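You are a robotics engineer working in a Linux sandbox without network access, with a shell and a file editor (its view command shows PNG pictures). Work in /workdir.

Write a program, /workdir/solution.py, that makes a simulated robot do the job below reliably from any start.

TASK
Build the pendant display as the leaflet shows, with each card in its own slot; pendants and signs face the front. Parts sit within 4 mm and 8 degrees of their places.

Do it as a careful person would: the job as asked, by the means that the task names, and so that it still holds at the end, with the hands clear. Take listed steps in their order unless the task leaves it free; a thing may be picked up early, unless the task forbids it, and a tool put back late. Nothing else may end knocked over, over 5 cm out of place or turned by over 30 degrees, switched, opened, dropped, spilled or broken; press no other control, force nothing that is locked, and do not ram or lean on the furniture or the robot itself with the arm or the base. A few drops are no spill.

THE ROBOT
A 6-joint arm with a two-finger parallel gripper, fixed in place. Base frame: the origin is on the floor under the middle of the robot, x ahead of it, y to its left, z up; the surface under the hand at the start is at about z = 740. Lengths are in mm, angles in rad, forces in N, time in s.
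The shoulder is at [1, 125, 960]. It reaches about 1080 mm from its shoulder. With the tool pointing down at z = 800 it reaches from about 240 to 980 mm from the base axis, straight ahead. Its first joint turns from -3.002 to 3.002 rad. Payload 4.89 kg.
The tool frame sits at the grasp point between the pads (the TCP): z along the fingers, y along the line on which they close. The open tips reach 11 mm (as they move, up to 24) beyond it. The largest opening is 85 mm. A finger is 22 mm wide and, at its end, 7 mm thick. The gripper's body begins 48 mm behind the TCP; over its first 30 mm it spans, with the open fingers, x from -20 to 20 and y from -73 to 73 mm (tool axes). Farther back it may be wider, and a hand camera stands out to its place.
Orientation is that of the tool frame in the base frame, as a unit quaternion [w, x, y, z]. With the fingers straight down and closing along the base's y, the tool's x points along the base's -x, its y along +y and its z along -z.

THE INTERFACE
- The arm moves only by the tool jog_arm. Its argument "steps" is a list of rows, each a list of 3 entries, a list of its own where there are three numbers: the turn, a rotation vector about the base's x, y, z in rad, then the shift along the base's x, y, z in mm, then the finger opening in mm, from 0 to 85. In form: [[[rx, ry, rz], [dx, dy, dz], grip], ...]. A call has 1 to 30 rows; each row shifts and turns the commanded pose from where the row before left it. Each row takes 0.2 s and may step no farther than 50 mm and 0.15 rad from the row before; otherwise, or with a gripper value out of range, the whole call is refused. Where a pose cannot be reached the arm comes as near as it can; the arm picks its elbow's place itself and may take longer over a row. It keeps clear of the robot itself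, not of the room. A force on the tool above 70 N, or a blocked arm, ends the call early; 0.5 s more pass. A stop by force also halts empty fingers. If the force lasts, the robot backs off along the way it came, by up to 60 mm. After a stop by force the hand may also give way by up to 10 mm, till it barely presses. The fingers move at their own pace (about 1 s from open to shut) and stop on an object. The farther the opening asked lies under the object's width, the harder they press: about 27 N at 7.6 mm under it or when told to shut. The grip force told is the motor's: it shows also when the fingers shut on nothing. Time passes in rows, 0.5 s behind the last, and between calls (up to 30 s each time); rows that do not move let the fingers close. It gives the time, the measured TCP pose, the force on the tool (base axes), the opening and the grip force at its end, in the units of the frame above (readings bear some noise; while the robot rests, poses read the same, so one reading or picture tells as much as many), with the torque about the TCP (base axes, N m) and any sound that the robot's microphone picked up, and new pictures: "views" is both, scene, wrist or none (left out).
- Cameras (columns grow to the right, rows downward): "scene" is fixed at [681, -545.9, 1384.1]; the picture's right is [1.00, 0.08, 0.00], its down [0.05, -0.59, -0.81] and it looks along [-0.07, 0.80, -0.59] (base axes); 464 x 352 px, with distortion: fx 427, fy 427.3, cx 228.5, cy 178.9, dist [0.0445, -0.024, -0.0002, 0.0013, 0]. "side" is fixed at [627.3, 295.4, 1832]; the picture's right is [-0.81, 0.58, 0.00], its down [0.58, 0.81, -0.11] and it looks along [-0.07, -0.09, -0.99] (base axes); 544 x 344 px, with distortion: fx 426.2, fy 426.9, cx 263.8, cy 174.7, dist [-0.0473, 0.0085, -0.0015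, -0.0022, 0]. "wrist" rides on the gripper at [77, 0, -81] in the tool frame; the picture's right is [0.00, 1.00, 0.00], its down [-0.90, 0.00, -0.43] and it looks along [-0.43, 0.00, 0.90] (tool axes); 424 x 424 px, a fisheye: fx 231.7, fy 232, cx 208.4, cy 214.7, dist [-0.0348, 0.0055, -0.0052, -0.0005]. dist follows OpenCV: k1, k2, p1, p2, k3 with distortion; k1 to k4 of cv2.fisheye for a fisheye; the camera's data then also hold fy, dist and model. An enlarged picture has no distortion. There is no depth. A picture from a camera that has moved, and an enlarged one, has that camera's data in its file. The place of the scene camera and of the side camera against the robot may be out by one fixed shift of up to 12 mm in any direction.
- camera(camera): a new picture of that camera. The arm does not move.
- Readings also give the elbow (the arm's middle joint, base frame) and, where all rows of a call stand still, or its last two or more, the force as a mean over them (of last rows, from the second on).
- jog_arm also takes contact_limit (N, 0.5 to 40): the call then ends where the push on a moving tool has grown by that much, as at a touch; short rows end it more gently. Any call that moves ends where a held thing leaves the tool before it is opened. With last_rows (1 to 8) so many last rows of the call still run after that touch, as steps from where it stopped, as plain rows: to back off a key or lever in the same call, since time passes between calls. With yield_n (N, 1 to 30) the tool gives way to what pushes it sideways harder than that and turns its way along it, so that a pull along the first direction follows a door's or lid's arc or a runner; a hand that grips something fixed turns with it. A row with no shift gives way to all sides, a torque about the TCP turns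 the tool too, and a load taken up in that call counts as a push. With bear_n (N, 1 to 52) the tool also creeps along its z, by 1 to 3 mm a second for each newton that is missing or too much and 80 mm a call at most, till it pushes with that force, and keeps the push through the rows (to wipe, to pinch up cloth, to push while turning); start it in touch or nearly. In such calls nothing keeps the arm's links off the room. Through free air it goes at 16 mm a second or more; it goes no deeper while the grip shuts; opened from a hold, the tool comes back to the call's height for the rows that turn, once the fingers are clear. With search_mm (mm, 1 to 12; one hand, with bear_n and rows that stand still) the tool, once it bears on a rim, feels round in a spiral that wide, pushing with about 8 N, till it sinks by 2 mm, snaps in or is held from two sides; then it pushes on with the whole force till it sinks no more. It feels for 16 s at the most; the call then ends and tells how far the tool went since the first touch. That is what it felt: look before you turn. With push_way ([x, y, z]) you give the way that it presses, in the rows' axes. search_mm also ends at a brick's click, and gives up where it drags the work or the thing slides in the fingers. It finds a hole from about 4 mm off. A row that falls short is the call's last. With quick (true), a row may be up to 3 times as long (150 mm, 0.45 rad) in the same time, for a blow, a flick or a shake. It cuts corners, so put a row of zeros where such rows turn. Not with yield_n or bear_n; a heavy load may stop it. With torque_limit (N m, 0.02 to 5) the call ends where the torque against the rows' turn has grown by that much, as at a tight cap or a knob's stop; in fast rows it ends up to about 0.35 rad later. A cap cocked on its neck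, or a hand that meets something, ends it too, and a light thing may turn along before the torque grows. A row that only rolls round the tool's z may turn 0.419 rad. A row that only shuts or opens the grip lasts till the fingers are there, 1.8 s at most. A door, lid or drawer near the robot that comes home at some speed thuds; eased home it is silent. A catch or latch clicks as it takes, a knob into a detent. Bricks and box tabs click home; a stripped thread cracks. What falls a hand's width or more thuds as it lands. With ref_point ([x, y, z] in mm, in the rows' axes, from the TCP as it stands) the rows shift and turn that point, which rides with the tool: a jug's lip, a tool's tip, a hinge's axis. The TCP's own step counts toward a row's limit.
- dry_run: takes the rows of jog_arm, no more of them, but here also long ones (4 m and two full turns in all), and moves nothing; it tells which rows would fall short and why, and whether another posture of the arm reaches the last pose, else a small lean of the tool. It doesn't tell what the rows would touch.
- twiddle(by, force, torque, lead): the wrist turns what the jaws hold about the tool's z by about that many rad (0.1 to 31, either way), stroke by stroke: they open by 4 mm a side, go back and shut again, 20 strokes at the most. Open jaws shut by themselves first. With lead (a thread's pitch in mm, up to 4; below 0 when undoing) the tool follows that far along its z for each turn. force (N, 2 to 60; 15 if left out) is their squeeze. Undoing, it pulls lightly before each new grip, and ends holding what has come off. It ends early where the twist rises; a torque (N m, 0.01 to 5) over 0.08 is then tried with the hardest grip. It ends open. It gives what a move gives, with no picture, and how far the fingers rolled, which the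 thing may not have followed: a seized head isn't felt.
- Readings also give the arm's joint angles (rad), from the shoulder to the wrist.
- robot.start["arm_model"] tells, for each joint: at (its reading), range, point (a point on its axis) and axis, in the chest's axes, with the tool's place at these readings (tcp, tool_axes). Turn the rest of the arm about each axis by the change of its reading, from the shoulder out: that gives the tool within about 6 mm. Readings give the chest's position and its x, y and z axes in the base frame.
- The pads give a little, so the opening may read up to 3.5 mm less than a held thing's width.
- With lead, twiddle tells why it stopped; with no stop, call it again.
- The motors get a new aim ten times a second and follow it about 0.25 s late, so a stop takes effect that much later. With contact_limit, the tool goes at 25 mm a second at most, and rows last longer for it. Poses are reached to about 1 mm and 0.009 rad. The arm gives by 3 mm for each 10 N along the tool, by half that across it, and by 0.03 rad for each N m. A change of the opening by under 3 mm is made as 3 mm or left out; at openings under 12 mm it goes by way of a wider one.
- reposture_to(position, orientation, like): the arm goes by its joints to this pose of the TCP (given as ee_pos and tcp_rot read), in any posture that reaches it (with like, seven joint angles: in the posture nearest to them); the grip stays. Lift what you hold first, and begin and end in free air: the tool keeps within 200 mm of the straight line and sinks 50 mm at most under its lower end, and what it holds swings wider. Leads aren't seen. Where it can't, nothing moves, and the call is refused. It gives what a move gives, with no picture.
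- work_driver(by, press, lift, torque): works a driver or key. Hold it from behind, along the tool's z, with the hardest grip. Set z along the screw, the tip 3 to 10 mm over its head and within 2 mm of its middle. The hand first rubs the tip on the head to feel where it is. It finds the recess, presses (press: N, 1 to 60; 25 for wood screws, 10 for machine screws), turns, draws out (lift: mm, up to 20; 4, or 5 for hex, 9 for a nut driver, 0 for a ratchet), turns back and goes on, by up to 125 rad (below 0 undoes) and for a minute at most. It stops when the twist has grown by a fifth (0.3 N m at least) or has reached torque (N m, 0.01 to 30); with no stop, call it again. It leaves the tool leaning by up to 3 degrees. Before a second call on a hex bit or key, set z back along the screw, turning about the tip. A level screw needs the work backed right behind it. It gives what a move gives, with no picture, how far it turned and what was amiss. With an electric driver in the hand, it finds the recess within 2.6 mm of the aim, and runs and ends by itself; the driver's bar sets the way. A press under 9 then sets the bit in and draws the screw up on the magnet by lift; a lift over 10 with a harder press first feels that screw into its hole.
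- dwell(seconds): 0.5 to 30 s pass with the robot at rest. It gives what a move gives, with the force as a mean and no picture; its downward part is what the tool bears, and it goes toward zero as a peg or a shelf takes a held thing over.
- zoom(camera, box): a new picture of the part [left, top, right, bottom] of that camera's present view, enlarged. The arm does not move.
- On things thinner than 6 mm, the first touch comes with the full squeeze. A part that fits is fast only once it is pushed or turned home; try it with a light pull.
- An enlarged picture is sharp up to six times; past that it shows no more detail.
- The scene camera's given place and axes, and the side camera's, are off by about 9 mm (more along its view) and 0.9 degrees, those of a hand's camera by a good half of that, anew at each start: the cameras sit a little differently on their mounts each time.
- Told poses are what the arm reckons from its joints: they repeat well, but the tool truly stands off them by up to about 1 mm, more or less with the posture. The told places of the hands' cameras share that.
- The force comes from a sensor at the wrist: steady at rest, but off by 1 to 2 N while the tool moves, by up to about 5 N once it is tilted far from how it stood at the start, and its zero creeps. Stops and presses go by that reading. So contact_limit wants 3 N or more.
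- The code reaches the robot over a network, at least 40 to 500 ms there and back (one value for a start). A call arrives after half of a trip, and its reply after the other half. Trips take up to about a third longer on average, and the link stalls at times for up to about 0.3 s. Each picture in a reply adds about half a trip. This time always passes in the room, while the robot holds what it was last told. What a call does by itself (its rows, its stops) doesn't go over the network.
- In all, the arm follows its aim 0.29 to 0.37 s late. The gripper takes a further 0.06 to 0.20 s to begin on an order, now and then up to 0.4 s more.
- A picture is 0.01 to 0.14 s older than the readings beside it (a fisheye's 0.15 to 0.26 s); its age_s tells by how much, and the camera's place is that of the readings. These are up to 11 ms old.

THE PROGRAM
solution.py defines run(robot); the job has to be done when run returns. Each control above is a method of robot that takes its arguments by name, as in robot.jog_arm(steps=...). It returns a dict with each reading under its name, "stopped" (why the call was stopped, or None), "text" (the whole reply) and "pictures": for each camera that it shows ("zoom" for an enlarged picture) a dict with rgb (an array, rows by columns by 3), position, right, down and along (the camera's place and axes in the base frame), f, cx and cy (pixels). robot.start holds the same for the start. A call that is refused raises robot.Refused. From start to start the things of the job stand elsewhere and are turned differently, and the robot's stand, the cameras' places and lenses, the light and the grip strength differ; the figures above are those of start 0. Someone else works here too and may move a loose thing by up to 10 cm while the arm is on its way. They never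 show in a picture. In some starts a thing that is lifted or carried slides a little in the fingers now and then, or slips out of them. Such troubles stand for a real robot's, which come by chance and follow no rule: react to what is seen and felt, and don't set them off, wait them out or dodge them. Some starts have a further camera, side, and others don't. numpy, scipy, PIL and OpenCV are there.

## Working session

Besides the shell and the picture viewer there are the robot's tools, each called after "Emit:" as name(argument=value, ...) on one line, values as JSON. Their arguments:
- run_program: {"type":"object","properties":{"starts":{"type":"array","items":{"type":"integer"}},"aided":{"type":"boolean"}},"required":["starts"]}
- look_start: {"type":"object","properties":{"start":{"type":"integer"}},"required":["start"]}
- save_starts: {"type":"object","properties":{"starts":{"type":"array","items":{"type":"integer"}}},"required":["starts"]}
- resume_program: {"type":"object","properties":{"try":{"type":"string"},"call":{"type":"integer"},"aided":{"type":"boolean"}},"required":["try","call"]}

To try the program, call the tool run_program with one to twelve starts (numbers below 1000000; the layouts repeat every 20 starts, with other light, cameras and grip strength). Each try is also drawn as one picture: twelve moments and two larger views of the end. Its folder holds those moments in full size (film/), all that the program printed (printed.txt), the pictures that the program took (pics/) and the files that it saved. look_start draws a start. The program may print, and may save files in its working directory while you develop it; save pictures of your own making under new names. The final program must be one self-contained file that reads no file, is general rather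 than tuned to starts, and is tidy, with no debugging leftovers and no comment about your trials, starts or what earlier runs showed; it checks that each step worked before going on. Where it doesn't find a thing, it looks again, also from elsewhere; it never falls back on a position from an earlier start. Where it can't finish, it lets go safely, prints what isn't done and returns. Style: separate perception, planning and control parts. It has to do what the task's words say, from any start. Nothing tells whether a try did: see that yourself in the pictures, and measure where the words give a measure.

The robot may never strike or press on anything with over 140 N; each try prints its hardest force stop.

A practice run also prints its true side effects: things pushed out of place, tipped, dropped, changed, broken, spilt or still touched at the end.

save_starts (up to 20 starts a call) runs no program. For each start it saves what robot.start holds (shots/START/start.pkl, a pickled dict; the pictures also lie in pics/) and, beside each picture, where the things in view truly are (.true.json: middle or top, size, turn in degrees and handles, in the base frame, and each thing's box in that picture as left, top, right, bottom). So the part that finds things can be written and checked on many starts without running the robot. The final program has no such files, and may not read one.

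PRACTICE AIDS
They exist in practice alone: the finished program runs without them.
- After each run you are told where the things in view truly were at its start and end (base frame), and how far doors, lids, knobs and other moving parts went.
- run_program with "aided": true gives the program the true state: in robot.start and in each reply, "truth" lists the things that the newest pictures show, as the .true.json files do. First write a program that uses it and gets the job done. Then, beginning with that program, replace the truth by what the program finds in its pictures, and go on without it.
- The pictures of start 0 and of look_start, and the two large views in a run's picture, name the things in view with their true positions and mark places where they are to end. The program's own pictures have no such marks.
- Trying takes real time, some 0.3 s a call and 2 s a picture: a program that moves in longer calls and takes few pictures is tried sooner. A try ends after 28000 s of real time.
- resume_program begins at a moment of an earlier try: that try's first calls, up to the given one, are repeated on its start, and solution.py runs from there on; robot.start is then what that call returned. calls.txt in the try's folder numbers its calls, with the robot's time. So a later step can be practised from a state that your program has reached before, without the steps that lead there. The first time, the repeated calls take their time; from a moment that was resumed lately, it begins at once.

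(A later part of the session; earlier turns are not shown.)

```bash
cd /workdir && cat src/37_hunting.py src/40_planning.py src/45_grasps.py
```

```text
# ======================================================================
# Perception: finding a part that has fallen, whichever way it lies
# ======================================================================

PART_TINTS = {"side": [MATERIALS["dark"], (0.8, -1.6, -1.0)], "rail": [MATERIALS["cream"]],
              "header": [MATERIALS["red"], MATERIALS["paper"]],
              "nameplate": [BRASS, (0.5, -1.2, 0.6), (0.4, -0.3, -1.4)],
              "black": [(0.2, 0.2, -1.5)], "teal": [CARD_TINTS["teal"]], "white": [(0.35, -0.04, 0.6)]}


def strange_clues(view, part, scene):
    """Per pixel, what the known things don't explain: the edges, and how much the colour is the part's."""
    def likeness(seen):
        misses = (seen[..., None, :] - np.array(PART_TINTS[part.name.split()[0]])) / (0.28, 0.6, 0.6)
        return np.exp(-0.5 * (misses ** 2).sum(-1)).max(-1)

    seen, labels = tints(view.smooth, view.table_colour), np.zeros(view.free.shape, np.uint8)
    scene = sorted(scene, key=lambda body: body.corners[:, 2].max() * (body.shape is not LEAFLET))
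    for number, body in enumerate(scene):
        view.paint(labels, inverse(view.camera) @ body.boxes, number + 1)
    expected = np.zeros((len(scene) + 1, 3))
    for number in np.unique(labels[view.free & (labels > 0)]):
        expected[number] = np.median(seen[view.free & (labels == number)], 0)
    change = seen - expected[labels]
    change[..., 2] *= np.where(change[..., 2] < 0, 0.4, 1.0)
    known = np.maximum(np.exp(-0.5 * ((change / (0.15, 0.3, 0.22)) ** 2).sum(-1)), likeness(expected)[labels])
    if part.shape is SIDE:
        known[np.array([False] + [body.shape in (BASE, SIDE) for body in scene])[labels]] = 1
    explained = cv2.morphologyEx(labels, cv2.MORPH_GRADIENT, np.ones((3, 3), np.uint8))
    for body in scene:
        for pixel in view.project(apply(body.pose, Trace(view, body, scene).points)):
            cv2.circle(explained, np.rint(pixel).astype(int).tolist(), 2, 1, -1)
    own = likeness(seen)
    weight = np.array([1] + [0.3 if body.shape is LEAFLET else 1 for body in scene])[labels] * view.free * (explained == 0)
    edge_weight = weight * (0.3 + 0.7 * cv2.dilate(np.float32(own), np.ones((5, 5), np.uint8)))
    colour = np.float32(own * (1 - known) * weight)
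    colour = np.maximum(colour - cv2.GaussianBlur(colour, (0, 0), 30), 0) - 0.3 * (1 - own) * weight
    return np.float32(view.edges * edge_weight[..., None]), np.float32(colour)


def settle(views, part, scene):
    """Fits a part that may lie any way, and gives its support."""
    if part.shape.half[0] > 100:
        search(views, part, scene, np.array([26, 0, 0, 0, 0, 0]), 1.3)
    refine(views, {part: (2, 2, 2, 0.05, 0.05, 0.05)}, scene, blurs=(2.5, 1.5, 1.0, 0.7, 0.5, 0.35))
    return support(views, part, scene)


class Room:
    """How far each spot near a place is from the known things; inside them, that is below zero."""

    CELL = 4.0

    def __init__(self, boxes, place, reach, table):
        self.origin = np.array([place[0] - reach, place[1] - reach, table - 5 * self.CELL])
        self.size = np.ceil(np.array([2 * reach, 2 * reach, 240]) / self.CELL).astype(int)
        grid = np.float32(np.moveaxis(np.indices(self.size), 0, -1) * self.CELL + self.origin)
        self.gaps = np.minimum(grid[..., 2] - table, 20)
        for solid, corners in zip(boxes, corners_of(boxes)):
            near = tuple(map(slice, self.cells(corners.min(0) - 20), self.cells(corners.max(0) + 20) + 1))
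            half = np.linalg.norm(solid[:3, :3], axis=0)
            gaps = ((np.abs(apply(inverse(solid), grid[near])) - 1) * half).max(-1)
            self.gaps[near] = np.minimum(self.gaps[near], gaps)

    def cells(self, points):
        return np.clip(np.rint((points - self.origin) / self.CELL), 0, self.size - 1).astype(int)

    def gaps_at(self, points):
        return self.gaps[tuple(np.moveaxis(self.cells(points), -1, 0))]

    def oddness(self, points):
        """How far each set of points is from resting on something: sunk into it, or afloat."""
        gaps = self.gaps_at(points)
        return 0.3 * np.maximum(-gaps - 2, 0).mean(1) + 0.02 * np.maximum(gaps.min(1) - 6, 0)


class Hunt:
    """A search by many guesses, each of which climbs towards what the pictures show."""

    def __init__(self, views, part, scene, table, spread):
        self.views, self.part, self.scene, self.table, self.spread = views, part, scene, table, spread
        shape = part.shape
        self.clues = [strange_clues(view, part, scene) for view in views]
        self.room = Room(boxes_of(scene), part.middle, 2.5 * spread + 150, table)
        self.random = np.random.default_rng(len(views))
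        self.half = shape.half
        inner = self.random.uniform(np.maximum(shape.low, -120), np.minimum(shape.high, 120), (400, 3))
        inside = np.any([(np.abs(apply(inverse(b), inner)) < 1).all(1) for b in shape.boxes], 0)
        order = self.random.permutation(np.flatnonzero((shape.depths == 0) & (shape.radii == 0)))
        self.inner, self.rims = inner[inside] - shape.middle, shape.points[order] - shape.middle
        self.tangents = shape.tangents[order]

    def rate(self, turns, middles, count, cell):
        """How well each guess fits, going by that many points on its edges and in its body."""
        points = np.r_[self.inner[:count], self.rims[:count], self.rims[:count] + self.tangents[:count]]
        faces = self.half.prod() / self.half
        clues = []
        for view, images in zip(self.views, self.clues):
            scale = view.focal[0] / np.linalg.norm(view.camera[:3, 3] - middles.mean(0))
            clues.append([cv2.GaussianBlur(image, (0, 0), max(0.5 * cell * scale, 0.5)) for image in images])
        scores = []
        for first in range(0, len(turns), 10000):
            axes, places = turns[first:first + 10000], middles[first:first + 10000]
            placed, score = points @ axes.transpose(0, 2, 1) + places[:, None], 0
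            for view, (edges, colour) in zip(self.views, clues):
                inner, rims, ahead = np.split(view.lens(np.float32(apply(inverse(view.camera), placed))), 3, 1)
                area = np.abs(np.einsum("ni,nij->nj", unit(places - view.camera[:3, 3]), axes)) @ faces / faces.max()
                score += view.sample(inner, colour).mean(1) * np.sqrt(area)
                score -= (view.sample(rims, edges) * doubled(unit(ahead - rims))).sum(2).mean(1) * (1.5 + cell / 3)
            scores.append(score / len(self.views) - self.room.oddness(placed[:, :2 * count]))
        return np.concatenate(scores)

    def likely_spots(self, count):
        """Spots near where the part was last, mostly those that show its colour from all sides."""
        places = self.random.normal(self.part.middle, 1.6 * self.spread, (600, 500, 3))
        places[..., 2] = self.table + self.random.exponential(50, places.shape[:2])
        colour = np.mean([view.sample(view.project(places), clue[1]) for view, clue in zip(self.views, self.clues)], 0)
        weights = ((np.maximum(colour, 0) + 0.03) ** 3 * (self.room.gaps_at(places) > -3)).ravel().astype(float)
        return self.random.choice(places.reshape(-1, 3), count, p=weights / weights.sum())

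    def guesses(self, count):
        """Poses in which the part may have come to rest."""
        def mostly(usual, chance, other):
            return np.where(self.random.random(count) < chance, usual, other)

        anyhow = self.random.uniform(-np.pi, np.pi, (3, count))
        quarters = self.random.integers(4, size=(2, count)) * np.pi / 2
        tumbled = mostly(quarters[0] * (self.part.shape in (SIDE, CARD)), 0.6, anyhow[1] / 2)
        angles = [mostly(self.random.normal(heading(self.part.pose), 0.4, count), 0.5, anyhow[0]),
                  mostly(mostly(0, 0.5, self.random.normal(0, 0.2, count)), 0.75, tumbled),
                  mostly(quarters[1], 0.65, anyhow[2])]
        turns = Rotation.from_euler("ZYX", np.transpose(angles)).as_matrix()
        middles = self.likely_spots(count) - np.einsum("nij,nj->ni", turns, self.random.choice(self.inner, count))
        middles[::3] = self.random.normal(self.part.middle, self.spread, middles[::3].shape)
        lowest = (turns[:, 2] @ (self.part.shape.corners - self.part.shape.middle).T).min(1)
        middles[:, 2] = self.table - lowest + mostly(mostly(0, 0.5, BOARD), 0.75, self.random.uniform(0, 110, count))
        return turns, middles

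    def climb(self, turns, middles, cell, tries=30):
        """Replaces each guess by the best of some near it. Gives the new guesses and their scores."""
        levers = np.hypot(np.roll(self.half, 1), np.roll(self.half, 2))
        moves = self.random.normal(0, cell, (len(turns), tries, 6)) / np.r_[0.7, 0.7, 0.7, 0.7 * levers]
        moves *= self.random.random(moves.shape) < 0.4
        moves[:, 0] = 0
        places = (middles[:, None] + moves[..., :3] @ turns.transpose(0, 2, 1)).reshape(-1, 3)
        axes = np.repeat(turns, tries, 0) @ Rotation.from_rotvec(moves[..., 3:].reshape(-1, 3)).as_matrix()
        scores = self.rate(axes, places, 48, cell).reshape(-1, tries)
        best = scores.argmax(1) + np.arange(len(turns)) * tries
        return axes[best], places[best], scores.max(1)

    def varied(self, turns, middles, scores, count):
        """The best guesses, of which no two lie in nearly the same place."""
        order = np.argsort(-scores)
        cells = np.c_[np.floor(middles / 20), np.rint(1.5 * turns).reshape(-1, 9)]
        firsts = np.unique(cells[order], axis=0, return_index=True)[1]
        best = order[np.sort(firsts)[:count]]
        return turns[best], middles[best], scores[best]

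    def run(self, hints=()):
        """The likeliest poses of the part, the best first; hints are poses that are weighed as well."""
        turns, middles = self.guesses(300000)
        for count, keep in ((8, 25000), (40, 400)):
            turns, middles, scores = self.varied(turns, middles, self.rate(turns, middles, count, 8), keep)
        for cell, keep in ((8, 300), (6, 200), (5, 150), (4, 100), (3, 80), (2, 60), (1.5, 40), (1, 24)):
            for _ in range(3):
                turns, middles, scores = self.climb(turns, middles, cell)
            turns, middles, scores = self.varied(turns, middles, scores, keep)
        frames = [pose(middle, turn_of(turn)) @ shift(*-self.part.shape.middle) for turn, middle in zip(turns, middles)]
        fits = []
        for score, frame in zip(list(scores) + [scores[0]] * len(hints), frames + list(hints)):
            guess = self.part.at(frame)
            fits.append((score + 1.5 * settle(self.views, guess, self.scene), guess))
        note("hunt", [(round(s, 2), g.middle.round().tolist()) for s, g in sorted(fits, key=lambda fit: -fit[0])[:3]])  # dev
        return [guess for _, guess in sorted(fits, key=lambda fit: -fit[0])]

# ======================================================================
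# Planning: what the arm can reach, and how it gets there untouched
# ======================================================================

class Chain:
    """The arm's kinematics, from the model that the robot gives of itself."""

    def __init__(self, start):
        model = start["arm_model"]
        chest = pose(start["chest position"], turn_of(np.array(start["chest axes"]).T))
        self.live = [i for i, axis in enumerate(model["axis"]) if np.any(axis)]
        self.zero, self.range = np.array(model["at"])[self.live], np.array(model["range"])[self.live]
        self.points = apply(chest, np.array(model["point"])[self.live])
        self.axes = unit(np.array(model["axis"])[self.live] @ chest[:3, :3].T)
        self.tool = chest @ pose(model["tcp"], turn_of(np.array(model["tool_axes"]).T))

    def forward(self, joints):
        """The tool's pose, and each joint's point and axis."""
        frame, points, axes = np.eye(4), [], []
        for point, axis, angle in zip(self.points, self.axes, joints - self.zero):
            points.append(apply(frame, point))
            axes.append(frame[:3, :3] @ axis)
            link = pose(turn=axis * angle)
            link[:3, 3] = point - link[:3, :3] @ point
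            frame = frame @ link
        return frame @ self.tool, np.array(points), np.array(axes)

    def solve(self, target, joints):
        """The joint angles for a pose that lie next to the given ones, limits aside; None if there are none."""
        for _ in range(30):
            tool, points, axes = self.forward(joints)
            error = step_between(tool, target) * [1, 1, 1, 300, 300, 300]
            if np.abs(error).max() < 1:
                return joints
            slopes = np.hstack([np.cross(axes, tool[:3, 3] - points), axes * 300]).T
            change = np.linalg.solve(slopes.T @ slopes + 25 * np.eye(len(joints)), slopes.T @ error)
            joints = joints + change / max(1, np.abs(change).max() / 0.4)
        return None

    def allows(self, joints, spare=0.06):
        """Whether these angles keep off the joints' ends, a stretched elbow and a flat wrist."""
        return (joints is not None and (joints > self.range[:, 0] + spare).all()
                and (joints < self.range[:, 1] - spare).all() and joints[2] > 0.3 and np.sin(joints[4]) > 0.3)

    def posture(self, target):
        """The angles with which the arm reaches a pose in its usual posture, or None."""
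        seed = self.zero.copy()
        seed[0] += wrap(np.arctan2(target[1, 3], target[0, 3]) - np.arctan2(self.tool[1, 3], self.tool[0, 3]))
        seed[-1] += turn_of(inverse(self.forward(seed)[0]) @ target)[2]
        joints = self.solve(target, seed)
        if joints is not None:
            joints[-1] = wrap(joints[-1])
        return joints if self.allows(joints, 0.1) else None

    def wrist_boxes(self, joints):
        return np.array([shift(*point) @ box(58, 58, 62) for point in self.forward(joints)[1][3:5]])


def tool_pose(position, direction, pitch=0.0):
    """The tool pointing down with its camera looking that way; pitch raises the camera's gaze."""
    return level(position, direction) @ spin(y=-pitch) @ POINTING_DOWN


def gaze(target, direction, slant, distance, low=0.0):
    """The tool's pose from which the camera sees a point, slanted from the vertical and low in its picture."""
    tool = tool_pose((0, 0, 0), direction, slant + low - 25.4 * DEG)
    sight = (level((0, 0, 0), direction) @ spin(y=-slant))[:3, 2]
    return shift(*(target + sight * distance - (tool @ CAMERA_IN_TOOL)[:3, 3])) @ tool


def facing(tool):
    """The direction that the camera looks in, seen from above."""
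    return np.arctan2(-tool[0, 1], tool[1, 1])


def line(start, end, stride=40.0):
    """Evenly spaced poses on the straight way between two poses, without the first."""
    step = step_between(start, end)
    count = int(np.ceil(max(np.linalg.norm(step[:3]) / stride, np.linalg.norm(step[3:]) / 0.12, 0.1)))
    return [stepped(start, step * (i + 1) / count) for i in range(count)]


def swing(start, end, turn):
    """Poses from start to end on which the tool turns about the vertical by turn; it starts and ends slowly."""
    rest = step_between(spin(z=turn) @ start, end)[3:]
    way = end[:3, 3] - start[:3, 3]
    count = int(np.ceil(1.5 * max(np.linalg.norm(way) / 45, (abs(turn) + np.linalg.norm(rest)) / 0.14, 0.1)))
    poses = []
    for part in (np.arange(count) + 1) / count:
        part = part * part * (3 - 2 * part)
        frame = spin(z=turn * (part - 1)) @ spin(*rest * part) @ spin(z=turn) @ start
        frame[:3, 3] = start[:3, 3] + way * part
        poses.append(frame)
    return poses


def sweep_clearance(poses, moving, obstacles):
    """The least gap between boxes that ride with the tool through these poses and the obstacles."""
    return clearance((np.array(poses)[:, None] @ moving).reshape(-1, 4, 4), obstacles)


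def plan_route(chain, joints, start, end, moving, obstacles):
    """Up and across, as low as leaves room above everything, to a pose over the end. None if there is no such way."""
    near = wrap(facing(end) - facing(start))
    wanted = min(18, max(sweep_clearance([start, end], moving, obstacles) - 3, 2))
    for turn in (near, near - np.copysign(2 * np.pi, near)):
        for height in np.arange(min(start[2, 3], end[2, 3]), TABLE_HEIGHT + 520, 15):
            first, last = (shift(z=max(height - frame[2, 3], 0)) @ frame for frame in (start, end))
            across = swing(first, last, turn)
            dense = [p for a, b in zip([first] + across, across) for p in line(a, b, 15)]
            short = np.linalg.norm(step_between(start, end) * [1, 1, 0, 150, 150, 150]) < 25
            if sweep_clearance(dense, moving, obstacles) < (wanted if short else 18):
                continue
            route = line(start, first) + across
            angles, fine = joints, True
            for frame in route + line(last, end):
                angles = chain.solve(frame, angles)
                fine = chain.allows(angles, 0.02)
                if not fine or clearance(chain.wrist_boxes(angles), obstacles) < 5:
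                    break
            else:
                return route
            if not fine:
                break
    return None



# ======================================================================
# Planning: how to grip a part, and by which moves it gets to its seat
# ======================================================================

SPARE = 12.0        # how much wider than a part the fingers open
HOVER = 45.0        # how far from a part the fingertips stop for a look

Move = collections.namedtuple("Move", "cost part start grip place")


class Grip:
    """One way to hold a part, as the tool's pose in the part's frame.

    The fingers come through the origin of face, along its z, close along its y and reach bite deep.
    """

    def __init__(self, shape, cost, face, width, bite, way, pitch):
        depth = bite - 11 * abs(np.sin(pitch))
        self.tool = face @ tool_pose((0, 0, -depth), way, pitch) @ shift(z=-fingertip(width))
        self.width, self.cost, self.standoff = width, cost, bite + HOVER
        self.by_edges = bite < 4
        self.regular = face[2, 2] > 0.9 and abs(pitch) < 25 * DEG
        self.gap = clearance(self.tool @ hand_boxes(width + SPARE), shape.boxes)


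def holds_of(shape):
    """Where the fingers can close on a part: cost, face, width and bite."""
    def face(quarter, x):
        frame = shift(*shape.middle) @ spin(x=quarter * np.pi / 2) @ shift(x, 0, shape.half[2 - quarter % 2])
        return frame, 2 * shape.half[1 + quarter % 2]

    def upright_strip(x, z, width):
        return [(shift(x, 0, z) @ spin(z=turn) @ spin(y=np.pi / 2) @ shift(z=shape.half[1]), width)
                for turn in (np.pi / 2, -np.pi / 2)]

    if shape is SIDE:
        return ([(0, *face(0, 20), 86), (4, *face(0, 54), 40), (4, *face(2, 20), 25)]
                + [(0, *strip, 11) for place in ((54, 105, 16), (54, 90, 16), (36, 62, 52)) for strip in upright_strip(*place)])
    if shape is RAIL:
        return [(abs(x) / 40 + (13 - bite) / 2, *face(quarter, x), bite) for quarter in range(4)
                for x in (0, -30, 30, -60, 60, -90, 90, -122, 122) for bite in (13, 9, 5)]
    edge = 2 * shape.half[1] - 0.8
    if shape is CARD:
        return [(0, *face(0, 0), 12)] + [(0, *strip, edge) for z in (48, 34) for strip in upright_strip(0, z, 44)]
    places, bites = ((0, -25, 25, -60, 60, -100, 100), (16,)) if shape is HEADER else ((0, -15, 15, -30, 30), (12, 8))
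    return [(abs(x) / 20 + (quarter % 2 == 0) * (bites[0] - bite) / 4, *face(quarter, x), bite)
            for quarter in range(4) for x in places for bite in ((edge,) if quarter % 2 else bites)]


@functools.cache
def grips_of(shape):
    pitches = (0, 10, 20, 30) if shape is RAIL else (0, 10, 20, 30, 45, 60)
    grips = [Grip(shape, cost + (2 if shape is SIDE and way else 0), face, width, bite, way, pitch * DEG)
             for cost, face, width, bite in holds_of(shape) for way in (0, np.pi)
             for pitch in sorted({sign * pitch for pitch in pitches for sign in (1, -1)})]
    return [grip for grip in grips if grip.gap > 0.5]


def plumb(part):
    """The pose that a part takes when the fingers close on it: a plate that leans in a slot is set straight."""
    if part.shape not in PLATES or part.pose[2, 2] < np.cos(8 * DEG) or abs(part.pose[2, 0]) > 0.02:
        return part.pose
    return level(apply(part.pose, (0, 0, SOCKET / 2)), heading(part.pose)) @ shift(z=-SOCKET / 2)


def stood(shape, turn):
    """The pose of a part that is turned like this, with its middle over the origin and its lowest point there."""
    frame = turn @ shift(*-shape.middle)
    return shift(z=-apply(frame, shape.corners)[:, 2].min()) @ frame


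def tipped(place, half_width, half_height):
    """The ways to let a rail go on one of its long edges, just past the balance, so that it rolls into a place."""
    angle, rest = np.arctan2(half_width, half_height) - 10 * DEG, place.pose
    middle = apply(rest, RAIL.middle)
    for side in (-1, 1):
        edge = level(middle, heading(rest)) @ shift(0, side * half_width, -half_height)
        short = inverse(rest) @ edge @ spin(x=-side * angle) @ inverse(edge) @ rest
        for drop in (3.0, 10.0):
            yield Place(place.board, place.frame, short=short, drop=drop, cost=place.cost + drop)


def staging_places(world, part):
    """Where a part can be set down on its way to its seat: upright, half way there, and lying flat."""
    shape, tray = part.shape, world.tray
    others = boxes_of(world.bodies([part, *world.boards]))
    lanes = [(tray, x, y) for x in (0, -80, 80) for y in (-80, -25, 0, 26, 52, 78, 104)]
    lanes += [(world.base, x, 0) for x in (0, -50, 50) if shape is SIDE]
    long_slot = [(tray, x, LONG_SLOT_Y) for x in (0, -50, 50, -100, 100)]

    def places(sites, turns, depth=0.0):
        found = []
        for (board, x, y), turn, eighth in itertools.product(sites, turns, range(0, 8, 4 if depth else 1)):
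            frame = level((x, y, BOARD - depth), eighth * np.pi / 4) @ stood(shape, turn)
            gap = clearance(board.pose @ frame @ shape.boxes, others)
            if gap > 6 and (np.abs(apply(frame, shape.corners)[:, :2]) < board.shape.half[:2] - 4).all():
                found.append(Place(board, frame, depth, cost=60 / gap))
        return found

    upright, on_faces = [np.eye(4)], [spin(x=np.pi / 2), spin(x=-np.pi / 2)]
    if shape is SIDE:
        return [places(lanes, upright), places(lanes, on_faces)]
    if shape is CARD:
        return [places([(world.rack, *slot) for slot in RACK_SLOTS], upright, SOCKET), places(lanes, on_faces)]
    if shape is RAIL:
        standing, sideways = places(lanes, upright), places(lanes, on_faces)
        return [standing + [way for place in standing for way in tipped(place, 12, 9)],
                sideways + [way for place in sideways for way in tipped(place, 9, 12)],
                places(lanes, [spin(x=np.pi)])]
    return [places(long_slot, upright, SOCKET), places(long_slot, [spin(y=np.pi / 2), spin(y=-np.pi / 2)], SOCKET),
            places(lanes, on_faces)]


class MovePlanner:
    """Plans the moves of one part. Its layers of places begin with the seat; each next one is a move farther off.

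    Without a seat, any place will do. grudges holds extra costs for grips and places that have failed.
    """

    def __init__(self, chain, world, part, seat, grudges):
        self.chain, self.world, self.part, self.seat, self.grudges = chain, world, part, seat, grudges
        self.grips, self.obstacles = grips_of(part.shape), world.obstacles([part])
        self.ceiling = world.ceiling([part]) + 20
        self.rooms, self.onward = {}, {}

    def staging(self):
        return staging_places(self.world, self.part)

    def layer(self, number):
        if number == 0:
            return [self.seat] if self.seat else []
        return self.staging[number - 1] if number <= len(self.staging) else []

    def room(self, frame, grip):
        """The hand's least gap while it comes and goes at a part in that pose; below zero if it can't."""
        key = frame.tobytes(), grip
        if key not in self.rooms:
            tool = frame @ grip.tool
            back = tool @ shift(z=-grip.standoff)
            rise = max(self.ceiling - self.part.at(frame).corners[:, 2].min(), HOVER)
            opened, shut = hand_boxes(grip.width + SPARE), hand_boxes(grip.width)
            gap = min(sweep_clearance([tool] + line(tool, back, 15) + line(back, shift(z=rise) @ back, 25), opened,
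                                      self.obstacles),
                      sweep_clearance([tool] + line(tool, shift(z=rise) @ tool, 12), shut, self.obstacles))
            for reach in (tool, tool @ shift(z=-HOVER), shift(z=min(rise, 100)) @ tool):
                joints = self.chain.posture(reach) if gap > 0 else None
                gap = -1 if joints is None else min(gap, clearance(self.chain.wrist_boxes(joints), self.obstacles))
            self.rooms[key] = gap
        return self.rooms[key]

    def strains(self, frame, steepest):
        """For each grip, the cost of how far the tool leans at a part in that pose."""
        leans = np.arccos(np.clip(-np.array([grip.tool[:3, 2] for grip in self.grips]) @ frame[2, :3], -1, 1))
        return np.where(leans < steepest, leans / (12 * DEG) + (leans / (20 * DEG)) ** 2, np.inf)

    def leads_on(self, place, number):
        if place not in self.onward:
            self.onward[place] = (number == 0 or not self.seat
                                  or any(self.move(place.pose, nearer, hasty=True) for nearer in range(number)))
        return self.onward[place]

    def move(self, start, number, hasty=False):
        """The cheapest move, or if hasty any, from a pose to a place of that layer from which the way goes on."""
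        places = self.layer(number)
        if not places:
            return None
        goals = [place.handover for place in places]
        costs = np.array([self.strains(goal, place.steepest) + place.cost + self.grudges[place.frame.tobytes()]
                          + 0.1 * np.linalg.norm(step_between(start, goal)[3:]) for place, goal in zip(places, goals)])
        costs += self.strains(start, Place.steepest) + [grip.cost + self.grudges[grip] for grip in self.grips]
        best = None
        for row, column in zip(*np.unravel_index(np.argsort(costs, None, kind="stable"), costs.shape)):
            cost, place, grip = costs[row, column], places[row], self.grips[column]
            if cost >= (best.cost if best else np.inf) or best and hasty:
                break
            gap = min(grip.gap + 2, self.room(start, grip) + 2 * grip.by_edges)
            if gap >= 0.5 + 2 * grip.by_edges and self.onward.get(place, True):
                gap = min(gap, self.room(goals[row], grip) + 2 * grip.by_edges)
                cost += 2 * max(3 - gap, 0)
                if gap >= 0.5 + 2 * grip.by_edges and (not best or cost < best.cost) and self.leads_on(place, number):
                    best = Move(cost, self.part, start, grip, place)
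        return best


def plan_move(chain, world, parts, seat, grudges):
    """The first move on the shortest way by which one of these parts gets to a seat, or None."""
    starts = []
    for part in parts:
        planner = MovePlanner(chain, world, part, seat, grudges)
        starts.append((planner, plumb(part)))
        if part.shape is RAIL:
            starts.append((planner, part.turned(spin(z=np.pi))))
    for number in range(4):
        moves = [move for move in (planner.move(start, number) for planner, start in starts) if move]
        if moves:
            return min(moves, key=lambda move: move.cost)
    return None
```

```bash
cd /workdir && cat src/50_control.py src/55_survey.py
```

```text
# ======================================================================
# Control: the robot's calls, in terms of poses
# ======================================================================

PLAY = np.array([0.8, 0.8, 0.8, 0.006, 0.006, 0.006])   # how far the arm may rest from its aim


class Trouble(Exception):
    """A step did not go as planned."""


class Slip(Trouble):
    """The held part has left the fingers."""


class Arm:
    """Moves the tool through poses and takes pictures with the hand's camera."""

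    def __init__(self, robot):
        self.robot, self.reading = robot, robot.start
        self.chain = Chain(robot.start)
        self.grip = min(robot.start["opening"], 85.0)
        self.mount, self.bias = np.eye(4), np.zeros(6)
        self.held_width = 0.0
        self.wide = self.view(robot.start["pictures"]["wrist"])
        self.aim = self.tool

    @property
    def read_tool(self):
        w, x, y, z = self.reading["tcp_rot"]
        return pose(self.reading["ee_pos"], Rotation.from_quat([x, y, z, w]).as_rotvec())

    @property
    def tool(self):
        """The tool's pose, in keeping with the camera places that the pictures tell."""
        return stepped(self.read_tool, self.bias)

    @property
    def joints(self):
        return np.array(self.reading["joint angles"])[self.chain.live]

    @property
    def opening(self):
        return float(np.clip(max(self.reading["opening"], self.held_width), 0, 85))

    @property
    def force(self):
        return np.array(self.reading["force"])

    def follow(self, poses, rest=1, **options):
        """Goes through the poses; gives the reason if the robot stopped on the way."""
        rows, last = [], self.aim
        for frame in list(poses) + [poses[-1]] * rest:
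            step = step_between(last, frame)
            rows.append([step[3:].tolist(), step[:3].tolist(), float(self.grip)])
            last = frame
        for first in range(0, len(rows), 30):
            self.reading = self.robot.jog_arm(steps=rows[first:first + 30], **options)
            stop = self.reading["stopped"]
            if stop:
                note("STOP", stop[:58], self.force)  # dev
                break
        error = step_between(last, self.tool) * (np.linalg.norm(self.force) < 3)
        self.aim = self.stopped_aim(self.aim, last) if stop else stepped(last, error - np.clip(error, -PLAY, PLAY))
        if self.held_width and ("left the tool" in (stop or "") or not self.holds(self.held_width)):
            raise Slip("the part slipped out of the fingers")
        return stop

    def holds(self, width):
        """Whether the shut fingers have something that wide between them."""
        return max(width - 5, 0.4 * width) < self.reading["opening"] < width + 3

    def stopped_aim(self, start, end):
        """After a touch the robot's aim stays on the line it was following; after other stops it is the tool."""
        if "on the row's line" not in self.reading["stopped"]:
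            return self.tool
        way = step_between(start, end)
        return stepped(start, way * (step_between(start, self.tool)[:3] @ way[:3]) / (way[:3] @ way[:3] + 1e-9))

    def feel_to(self, goal, stride, limit):
        """Goes straight to a pose, and stops where the tool is pushed back."""
        return self.follow(line(self.aim, goal, stride), contact_limit=limit)

        self.grip = opening
        return self.follow([self.aim], rest=2)

    def view(self, picture):
        view = View(picture, self.mount, self.opening)
        self.bias = step_between(self.read_tool, view.tool)
        return view

    def photo(self):
        """The hand camera's whole picture."""
        return self.view(self.robot.camera(camera="wrist")["pictures"]["wrist"])

    def close_up(self, points):
        """An enlarged picture of the part of the view that holds these points."""
        pixels = self.wide.lens(apply(inverse(self.tool @ CAMERA_IN_TOOL @ self.mount), points))
        pixels = np.clip(pixels, 0, self.wide.size)
        low, high = pixels.min(0), pixels.max(0)
        half = np.clip((high - low).max() / 2 + 8, 36, 125)
        middle = np.clip((low + high) / 2, half, self.wide.size - half)
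        frame = [float(v) for v in np.r_[middle - half, middle + half]]
        return self.view(self.robot.zoom(camera="wrist", box=frame)["pictures"]["zoom"])

    def look(self, points):
        """Pictures of these points from where the hand is."""
        view = self.close_up(points)
        pixels = view.project(points)
        return [view] + ([self.photo()] if ((pixels < -20) | (pixels > view.size + 20)).any() else [])


class Pilot(Arm):
    """Takes the hand, and what it holds, through the room as it is known. A floor is a least height to keep."""

    def __init__(self, robot, world):
        super().__init__(robot)
        self.world = world
        self.held = self.grasp = None

    def moving_boxes(self):
        hand = hand_boxes(max(self.grip, self.opening))
        return np.concatenate([hand, inverse(self.grasp) @ self.held.shape.boxes]) if self.held else hand

    def route_to(self, goal, floor):
        obstacles = self.world.obstacles([self.held], floor)
        return plan_route(self.chain, self.joints, self.aim, goal, self.moving_boxes(), obstacles)

    def fly(self, route):
        stop = self.follow(route)
        if stop:
            raise Trouble(f"the arm was stopped on its way ({stop})")

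    def travel_over(self, goal):
        """Goes to a pose above the goal. What it holds is carried low; the empty hand stays over everything."""
        high = [] if self.held else [self.world.ceiling() - self.world.table]
        route = next(filter(None, (self.route_to(goal, floor) for floor in high + [25.0])), None)
        if not route:
            raise Trouble("there is no free way for the arm")
        self.fly(route)

    def visit(self, goals, floor):
        """Goes to the first of these poses that is free and within reach. Tells whether there was one."""
        obstacles = self.world.obstacles([self.held], min(floor, 150))
        for goal in goals:
            route = clearance(goal @ self.moving_boxes(), obstacles) > 10 and self.route_to(goal, floor)
            if route:
                self.fly(route + line(route[-1], goal))
                return True
        return False

    def look_at(self, target, direction, slant, distance, floor=60.0, low=0):
        """Turns the camera on a point, from about that direction. Tells whether it could."""
        return self.visit([gaze(target, direction + turn, (slant + more) * DEG, distance + back, low * DEG)
                           for back in (0, 70) for turn in (0, -0.4, 0.4, -0.8, 0.8) for more in (0, 12, -12)], floor)


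# ======================================================================
# Perception: where to look, at the start and whenever something is amiss
# ======================================================================

class Surveyor:
    """Keeps the world up to date, moving the camera as needed."""

    def __init__(self, pilot, world, scene_picture):
        self.pilot, self.world = pilot, world
        origin, sight = np.array(scene_picture["position"]), np.array(scene_picture["along"])
        self.centre = origin + sight * (TABLE_HEIGHT - origin[2]) / sight[2]

    def pictures(self, target, looks, floor, points=None, low=0):
        """One picture, enlarged if points are given, for each (direction, slant, distance) within reach."""
        return [self.pilot.photo() if points is None else self.pilot.close_up(points)
                for look in looks if self.pilot.look_at(target, *look, floor, low)]

    # ---- finding everything

    def survey(self):
        """Finds all things. Where one is missing, it looks again from other places."""
        for turn in (0.0, 0.45, -0.45):
            self.world.forget()
            try:
                return self.survey_from(turn)
            except Trouble as trouble:
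                print(f"Looking again: {trouble}.")
        raise Trouble("not all parts could be found")

    def survey_from(self, turn):
        pilot, world = self.pilot, self.world
        outward = bearing(self.centre)
        sideways = np.array([-np.sin(outward), np.cos(outward), 0])
        wide = [view for offset in (300, 0, -300)
                for view in self.pictures(self.centre + offset * sideways, [(outward + turn, 25, 470)], 280)]
        self.find_boards(wide, world.boards)
        base = world.base
        looks = [(bearing(base.middle) + turn + side * DEG, slant, 370) for side, slant in ((-95, 12), (95, 20), (0, 42))]
        close = self.pictures(base.middle, looks, 190, base.corners)
        wide.append(pilot.photo())
        pilot.mount = calibrate(close, base)
        note("mount", twist(pilot.mount), [round(support([v], base, ()), 2) for v in close])  # dev
        if len(close) < 2 or support(close, base, ()) < 0.5:
            raise Trouble("the base is not to be seen")
        world.table = base.pose[2, 3]
        for view in wide:
            view.mount = pilot.mount
        top = self.find_boards(wide, [world.tray, world.rack])
        world.leaflet.pose = top.find(LEAFLET_CLUES, world.table, FULL_TURN)[0][1] @ LEAFLET_LEAN
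        wide += self.pictures(world.tray.middle, [(bearing(world.tray.middle) + turn, 10, 360)], 190)
        self.read_tray(wide)
        rails = find_rails(wide + close, TopView(wide, self.centre, 600), world.bodies(), world.table, 3)
        if len(rails) < 3:
            raise Trouble("a rail is missing")
        world.parts += rails
        self.read_rack(wide, turn)
        self.calibrate_closely(close)
        for rail in rails:
            note("rail pattern", pattern(wide, rail, world.bodies()))  # dev
            if (rail.pose[2, 2] < 0.99 or pattern(wide, rail, world.bodies()) < 0.05) and not self.examine(rail):
                raise Trouble("a rail is missing")

    def find_boards(self, views, boards):
        top = TopView(views, self.centre, 600)
        for board in boards:
            board.pose = top.find(BOARD_CLUES[board.name], self.world.table, HALF_TURN)[0][1]
        return top

    def read_board(self, views, board, contents):
        """Finds which way round a board stands, by the parts (name, shape, pose on it) that it should hold."""
        locate(views, board, self.world.bodies(), 7)
        fits = []
        for frame in (board.pose, board.pose @ spin(z=np.pi)):
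            parts = [Body(name, shape, frame @ place) for name, shape, place in contents]
            reach = 0 if board.shape is RACK else 4
            fits.append((np.mean([locate(views, part, [board] + parts, reach) for part in parts]), frame, parts))
        fit, board.pose, parts = max(fits, key=lambda fit: fit[0])
        note(board.name, [round(fit[0], 2) for fit in fits])  # dev
        if fit < 0.45:
            raise Trouble(f"the {board.name} does not hold its parts")
        self.world.parts += parts
        return parts

    def read_tray(self, views):
        sides = [("side", SIDE, shift(*slot, BOARD - SOCKET)) for slot in TRAY_SLOTS]
        self.read_board(views, self.world.tray, sides + [("header", HEADER, level((0, LONG_SLOT_Y, BOARD - SOCKET), np.pi))])

    def read_rack(self, views, turn):
        rack = self.world.rack
        contents = [("card", CARD, shift(*slot, BOARD - SOCKET)) for slot in RACK_SLOTS]
        *cards, _ = parts = self.read_board(views, rack, contents + [("nameplate", NAMEPLATE, shift(0, -110.5, 17))])
        fronts = []
        for side in (0, 0.35, -0.35):
            fronts += self.pictures(apply(rack.pose, (0, 16, 35)), [(heading(rack.pose) + np.pi / 2 + turn + side, 38, 330)],
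                                    60, apply(rack.pose, spots((-105, 105), (-120, 110), 50)))
            for part in parts:
                locate(fronts + views, part, self.world.bodies())
            if fronts and name_cards(fronts, cards, views[1].table_colour) == 0:
                return
        if not fronts:
            raise Trouble("the cards can't be seen from their front")

    def calibrate_closely(self, views):
        """Looks at one spot of the base from as near as the work is done, from all sides."""
        pilot, world, base = self.pilot, self.world, self.world.base
        others = boxes_of(world.bodies([base]))
        x = max((-1, 1), key=lambda x: clearance(base.pose @ box((60 * x, 145 * x), 85, (20, 150))[None], others, 200))
        spot = apply(base.pose, (95 * x, -45, BOARD))
        for turn in np.arange(4) * np.pi / 2:
            if pilot.visit([tool_pose(spot + z * UP, heading(base.pose) + turn) for z in (75, 100, 130)], 25):
                views.append(pilot.close_up(spot + CORNERS * (60, 60, 0)))
        pilot.mount = adjust_mount(views, pilot.mount, base, world.bodies())
        note("mount", twist(pilot.mount), [round(support([v], base, world.bodies()), 2) for v in views])  # dev
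        for body in world.bodies([base]):
            body.pose = shift(z=base.pose[2, 3] - world.table) @ body.pose
        world.table = base.pose[2, 3]

    # ---- measuring from where the hand is

    def fit_board(self, views, board, reach):
        """Fits a board within reach of its place, and takes what is on it along. Tells whether it is there."""
        world = self.world
        riders = world.riders(board, [self.pilot.held])
        members = [board] + [part for part in riders if reach > 20 or part in world.built and part.shape not in PLATES]
        group, scene = joined(members, board.pose), world.bodies(members + riders * (reach > 20))
        for spread, turn, cell in ((reach, 0.6, 5.0),) * (reach > 20) + ((min(reach, 6), 0.04, 1.0),) * (reach > 0):
            search(views, group, scene, resting(group, spread, 0, 0, turn), cell)
        refine(views, {group: resting(group, 2.0, 0.4, 1e-5, 0.02)}, scene)
        fit, move = support(views, group, scene), group.pose @ inverse(board.pose)
        note(board.name, round(fit, 2), twist(inverse(board.pose) @ group.pose))  # dev
        if fit > 0.5:
            for body in [board] + riders:
                body.pose = move @ body.pose
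        return fit > 0.5

    def fit_loose(self, part, reach):
        """Fits a part that is about to be gripped. Tells whether it is there."""
        world, rack = self.world, self.world.rack
        slot = min((shift(*slot, BOARD - SOCKET) for slot in RACK_SLOTS), key=lambda s: part.distance_to(rack.pose @ s))
        if part.shape is not CARD or part.distance_to(rack.pose @ slot) > 8:
            return locate(self.pilot.look(part.corners), part, world.bodies(), reach) > 0.45
        views = self.pilot.look(part.middle + CORNERS * (45, 45, 30))
        found = self.fit_board(views, rack, reach)
        part.pose = rack.pose @ slot @ CARD_LEAN
        refine(views, {part: (0.1, 0.3, 0.1, 0.01, 0.002, 0.005)}, world.bodies())
        note("card", round(support(views, part, world.bodies()), 2))  # dev
        found = found and support(views, part, world.bodies()) > 0.3
        part.pose = rack.pose @ slot
        return found

    def fit_held(self, views, grasp, regular):
        """Finds how the held part sits in the fingers, which took it by that grasp."""
        pilot, part = self.pilot, self.pilot.held
        part.pose = pilot.tool @ inverse(grasp)
        pads = pilot.tool @ shift(z=fingertip(pilot.opening) - 4)
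        group, scene = joined([part], pads), self.world.bodies([part])
        if not regular:
            search(views, group, scene, np.array([3, 0, 3, 0, 0.2, 0]), 1.5)
        elif part.shape is RAIL:
            search(views, group, scene, np.array([4, 0, 7, 0, 0.05, 0]), 1.0)
        refine(views, {group: SLACK[part.shape] if regular else (1.5, 0.5, 1.5, 0.02, 0.04, 0.02)}, scene)
        note("held", round(support(views, group, scene), 2), twist(inverse(pads) @ group.pose))  # dev
        part.pose = group.pose @ inverse(pads) @ part.pose
        pilot.grasp = inverse(part.pose) @ pilot.tool

    # ---- checking, and looking again

    def faulty(self, filled):
        """Looks at (seat, part) pairs from the display's front, and gives those that are not right."""
        world, faults = self.world, []
        points = np.concatenate([part.at(seat.pose).corners for seat, part in filled])
        middle = (points.min(0) + points.max(0)) / 2
        look = heading(world.base.pose) + np.pi / 2 + 0.3, 42, 200 + 0.4 * np.linalg.norm(np.ptp(points, axis=0))
        views = self.pictures(middle, [look], 60, np.r_[points, middle + CORNERS * (55, 55, 10)], low=14)
        self.fit_board(views, world.base, 3)
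        for seat, part in filled:
            part.pose = seat.pose @ (CARD_LEAN if part.shape is CARD else np.eye(4))
            fit = fit_seated(views, part, world.bodies())
            note("SEATED", seat.name, round(fit, 2), twist(inverse(seat.pose) @ part.pose))  # dev
            if fit < 0.45 or not seat.holds(part):
                faults.append((seat, part))
            elif part.shape in PLATES:
                part.pose = seat.pose
        return faults

    def examine(self, part):
        """Looks closely at a part from both sides and finds which way round it is. Tells whether it is there."""
        across = part.pose[:3, 1 if abs(part.pose[2, 1]) < 0.7 else 2]
        looks = [(bearing(across) + turn + 0.35, 38, 230 + 0.5 * part.shape.half.max()) for turn in (0, np.pi)]
        views = self.pictures(part.middle, looks, 100, np.r_[part.corners, part.middle + CORNERS * 45], low=14)
        if len(views) < 2:
            views += self.pictures(part.middle, [(bearing(part.middle), 10, 300)], 100, part.corners, low=14)
        scene, fits = self.world.bodies([part]), []
        for quarter in range(2 if part.shape is RAIL else 1):
            guess = part.at(part.turned(spin(x=quarter * np.pi / 2)))
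            search(views, guess, scene, np.array([4, 4, 4, 0, 0, 0]), 2.0)
            fits.append((settle(views, guess, scene), guess))
        fit, guess = max(fits, key=lambda fit: fit[0])
        note("examine", part.name, [round(f[0], 2) for f in fits], twist(inverse(part.pose) @ guess.pose))  # dev
        if fit > 0.55:
            orient(views, guess, scene, part.likely)
            part.pose = part.likely = guess.pose
        return fit > 0.55

    def refit(self, views):
        """Brings the boards and the loose rails up to date, in case they have been moved."""
        world = self.world
        for board in world.boards:
            if sum(view.shows(view.project(board.middle)) for view in views) > 1:
                self.fit_board(views, board, 6) or self.fit_board(views, board, 110)
        for rail in world.loose:
            if rail.shape is RAIL and rail.pose is not None and rail is not self.pilot.held:
                guess = rail.at(rail.pose)
                if locate(views, guess, world.bodies([rail]), 14) > max(0.6, support(views, rail, world.bodies()) + 0.1):
                    rail.pose = guess.pose

    def look_round(self, target, turns):
        target = np.r_[target[:2], self.world.table + 15]
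        looks = [(bearing(target) + turn * DEG, slant, 330) for turn, slant in turns]
        views = self.pictures(target, looks, 190, low=14)
        self.refit(views)
        return views

    def find_again(self, part, hints):
        """Finds a part that is not where it should be, looking from ever more sides. hints are likely poses."""
        last, views, wrong = part.at(part.pose), [], []
        for spread, turns in ((60, ((-100, 22), (0, 0), (0, 35), (100, 22))), (90, ((-50, 40), (50, 40), (180, 20))),
                              (140, ((-140, 35), (140, 35), (20, 10)))):
            part.pose = None
            views = views[-2:] + self.look_round(last.middle, turns)
            guesses = Hunt(views, last, self.world.bodies(), self.world.table, spread).run(hints)
            for _ in range(2):
                guess = next((g for g in guesses if all(np.linalg.norm(g.middle - w) > 15 for w in wrong)), guesses[0])
                part.pose, part.likely = guess.pose, last.pose
                if self.examine(part):
                    return
                wrong.append(guess.middle)
        part.pose = None
        raise Trouble(f"the {part.name} can't be found")
```

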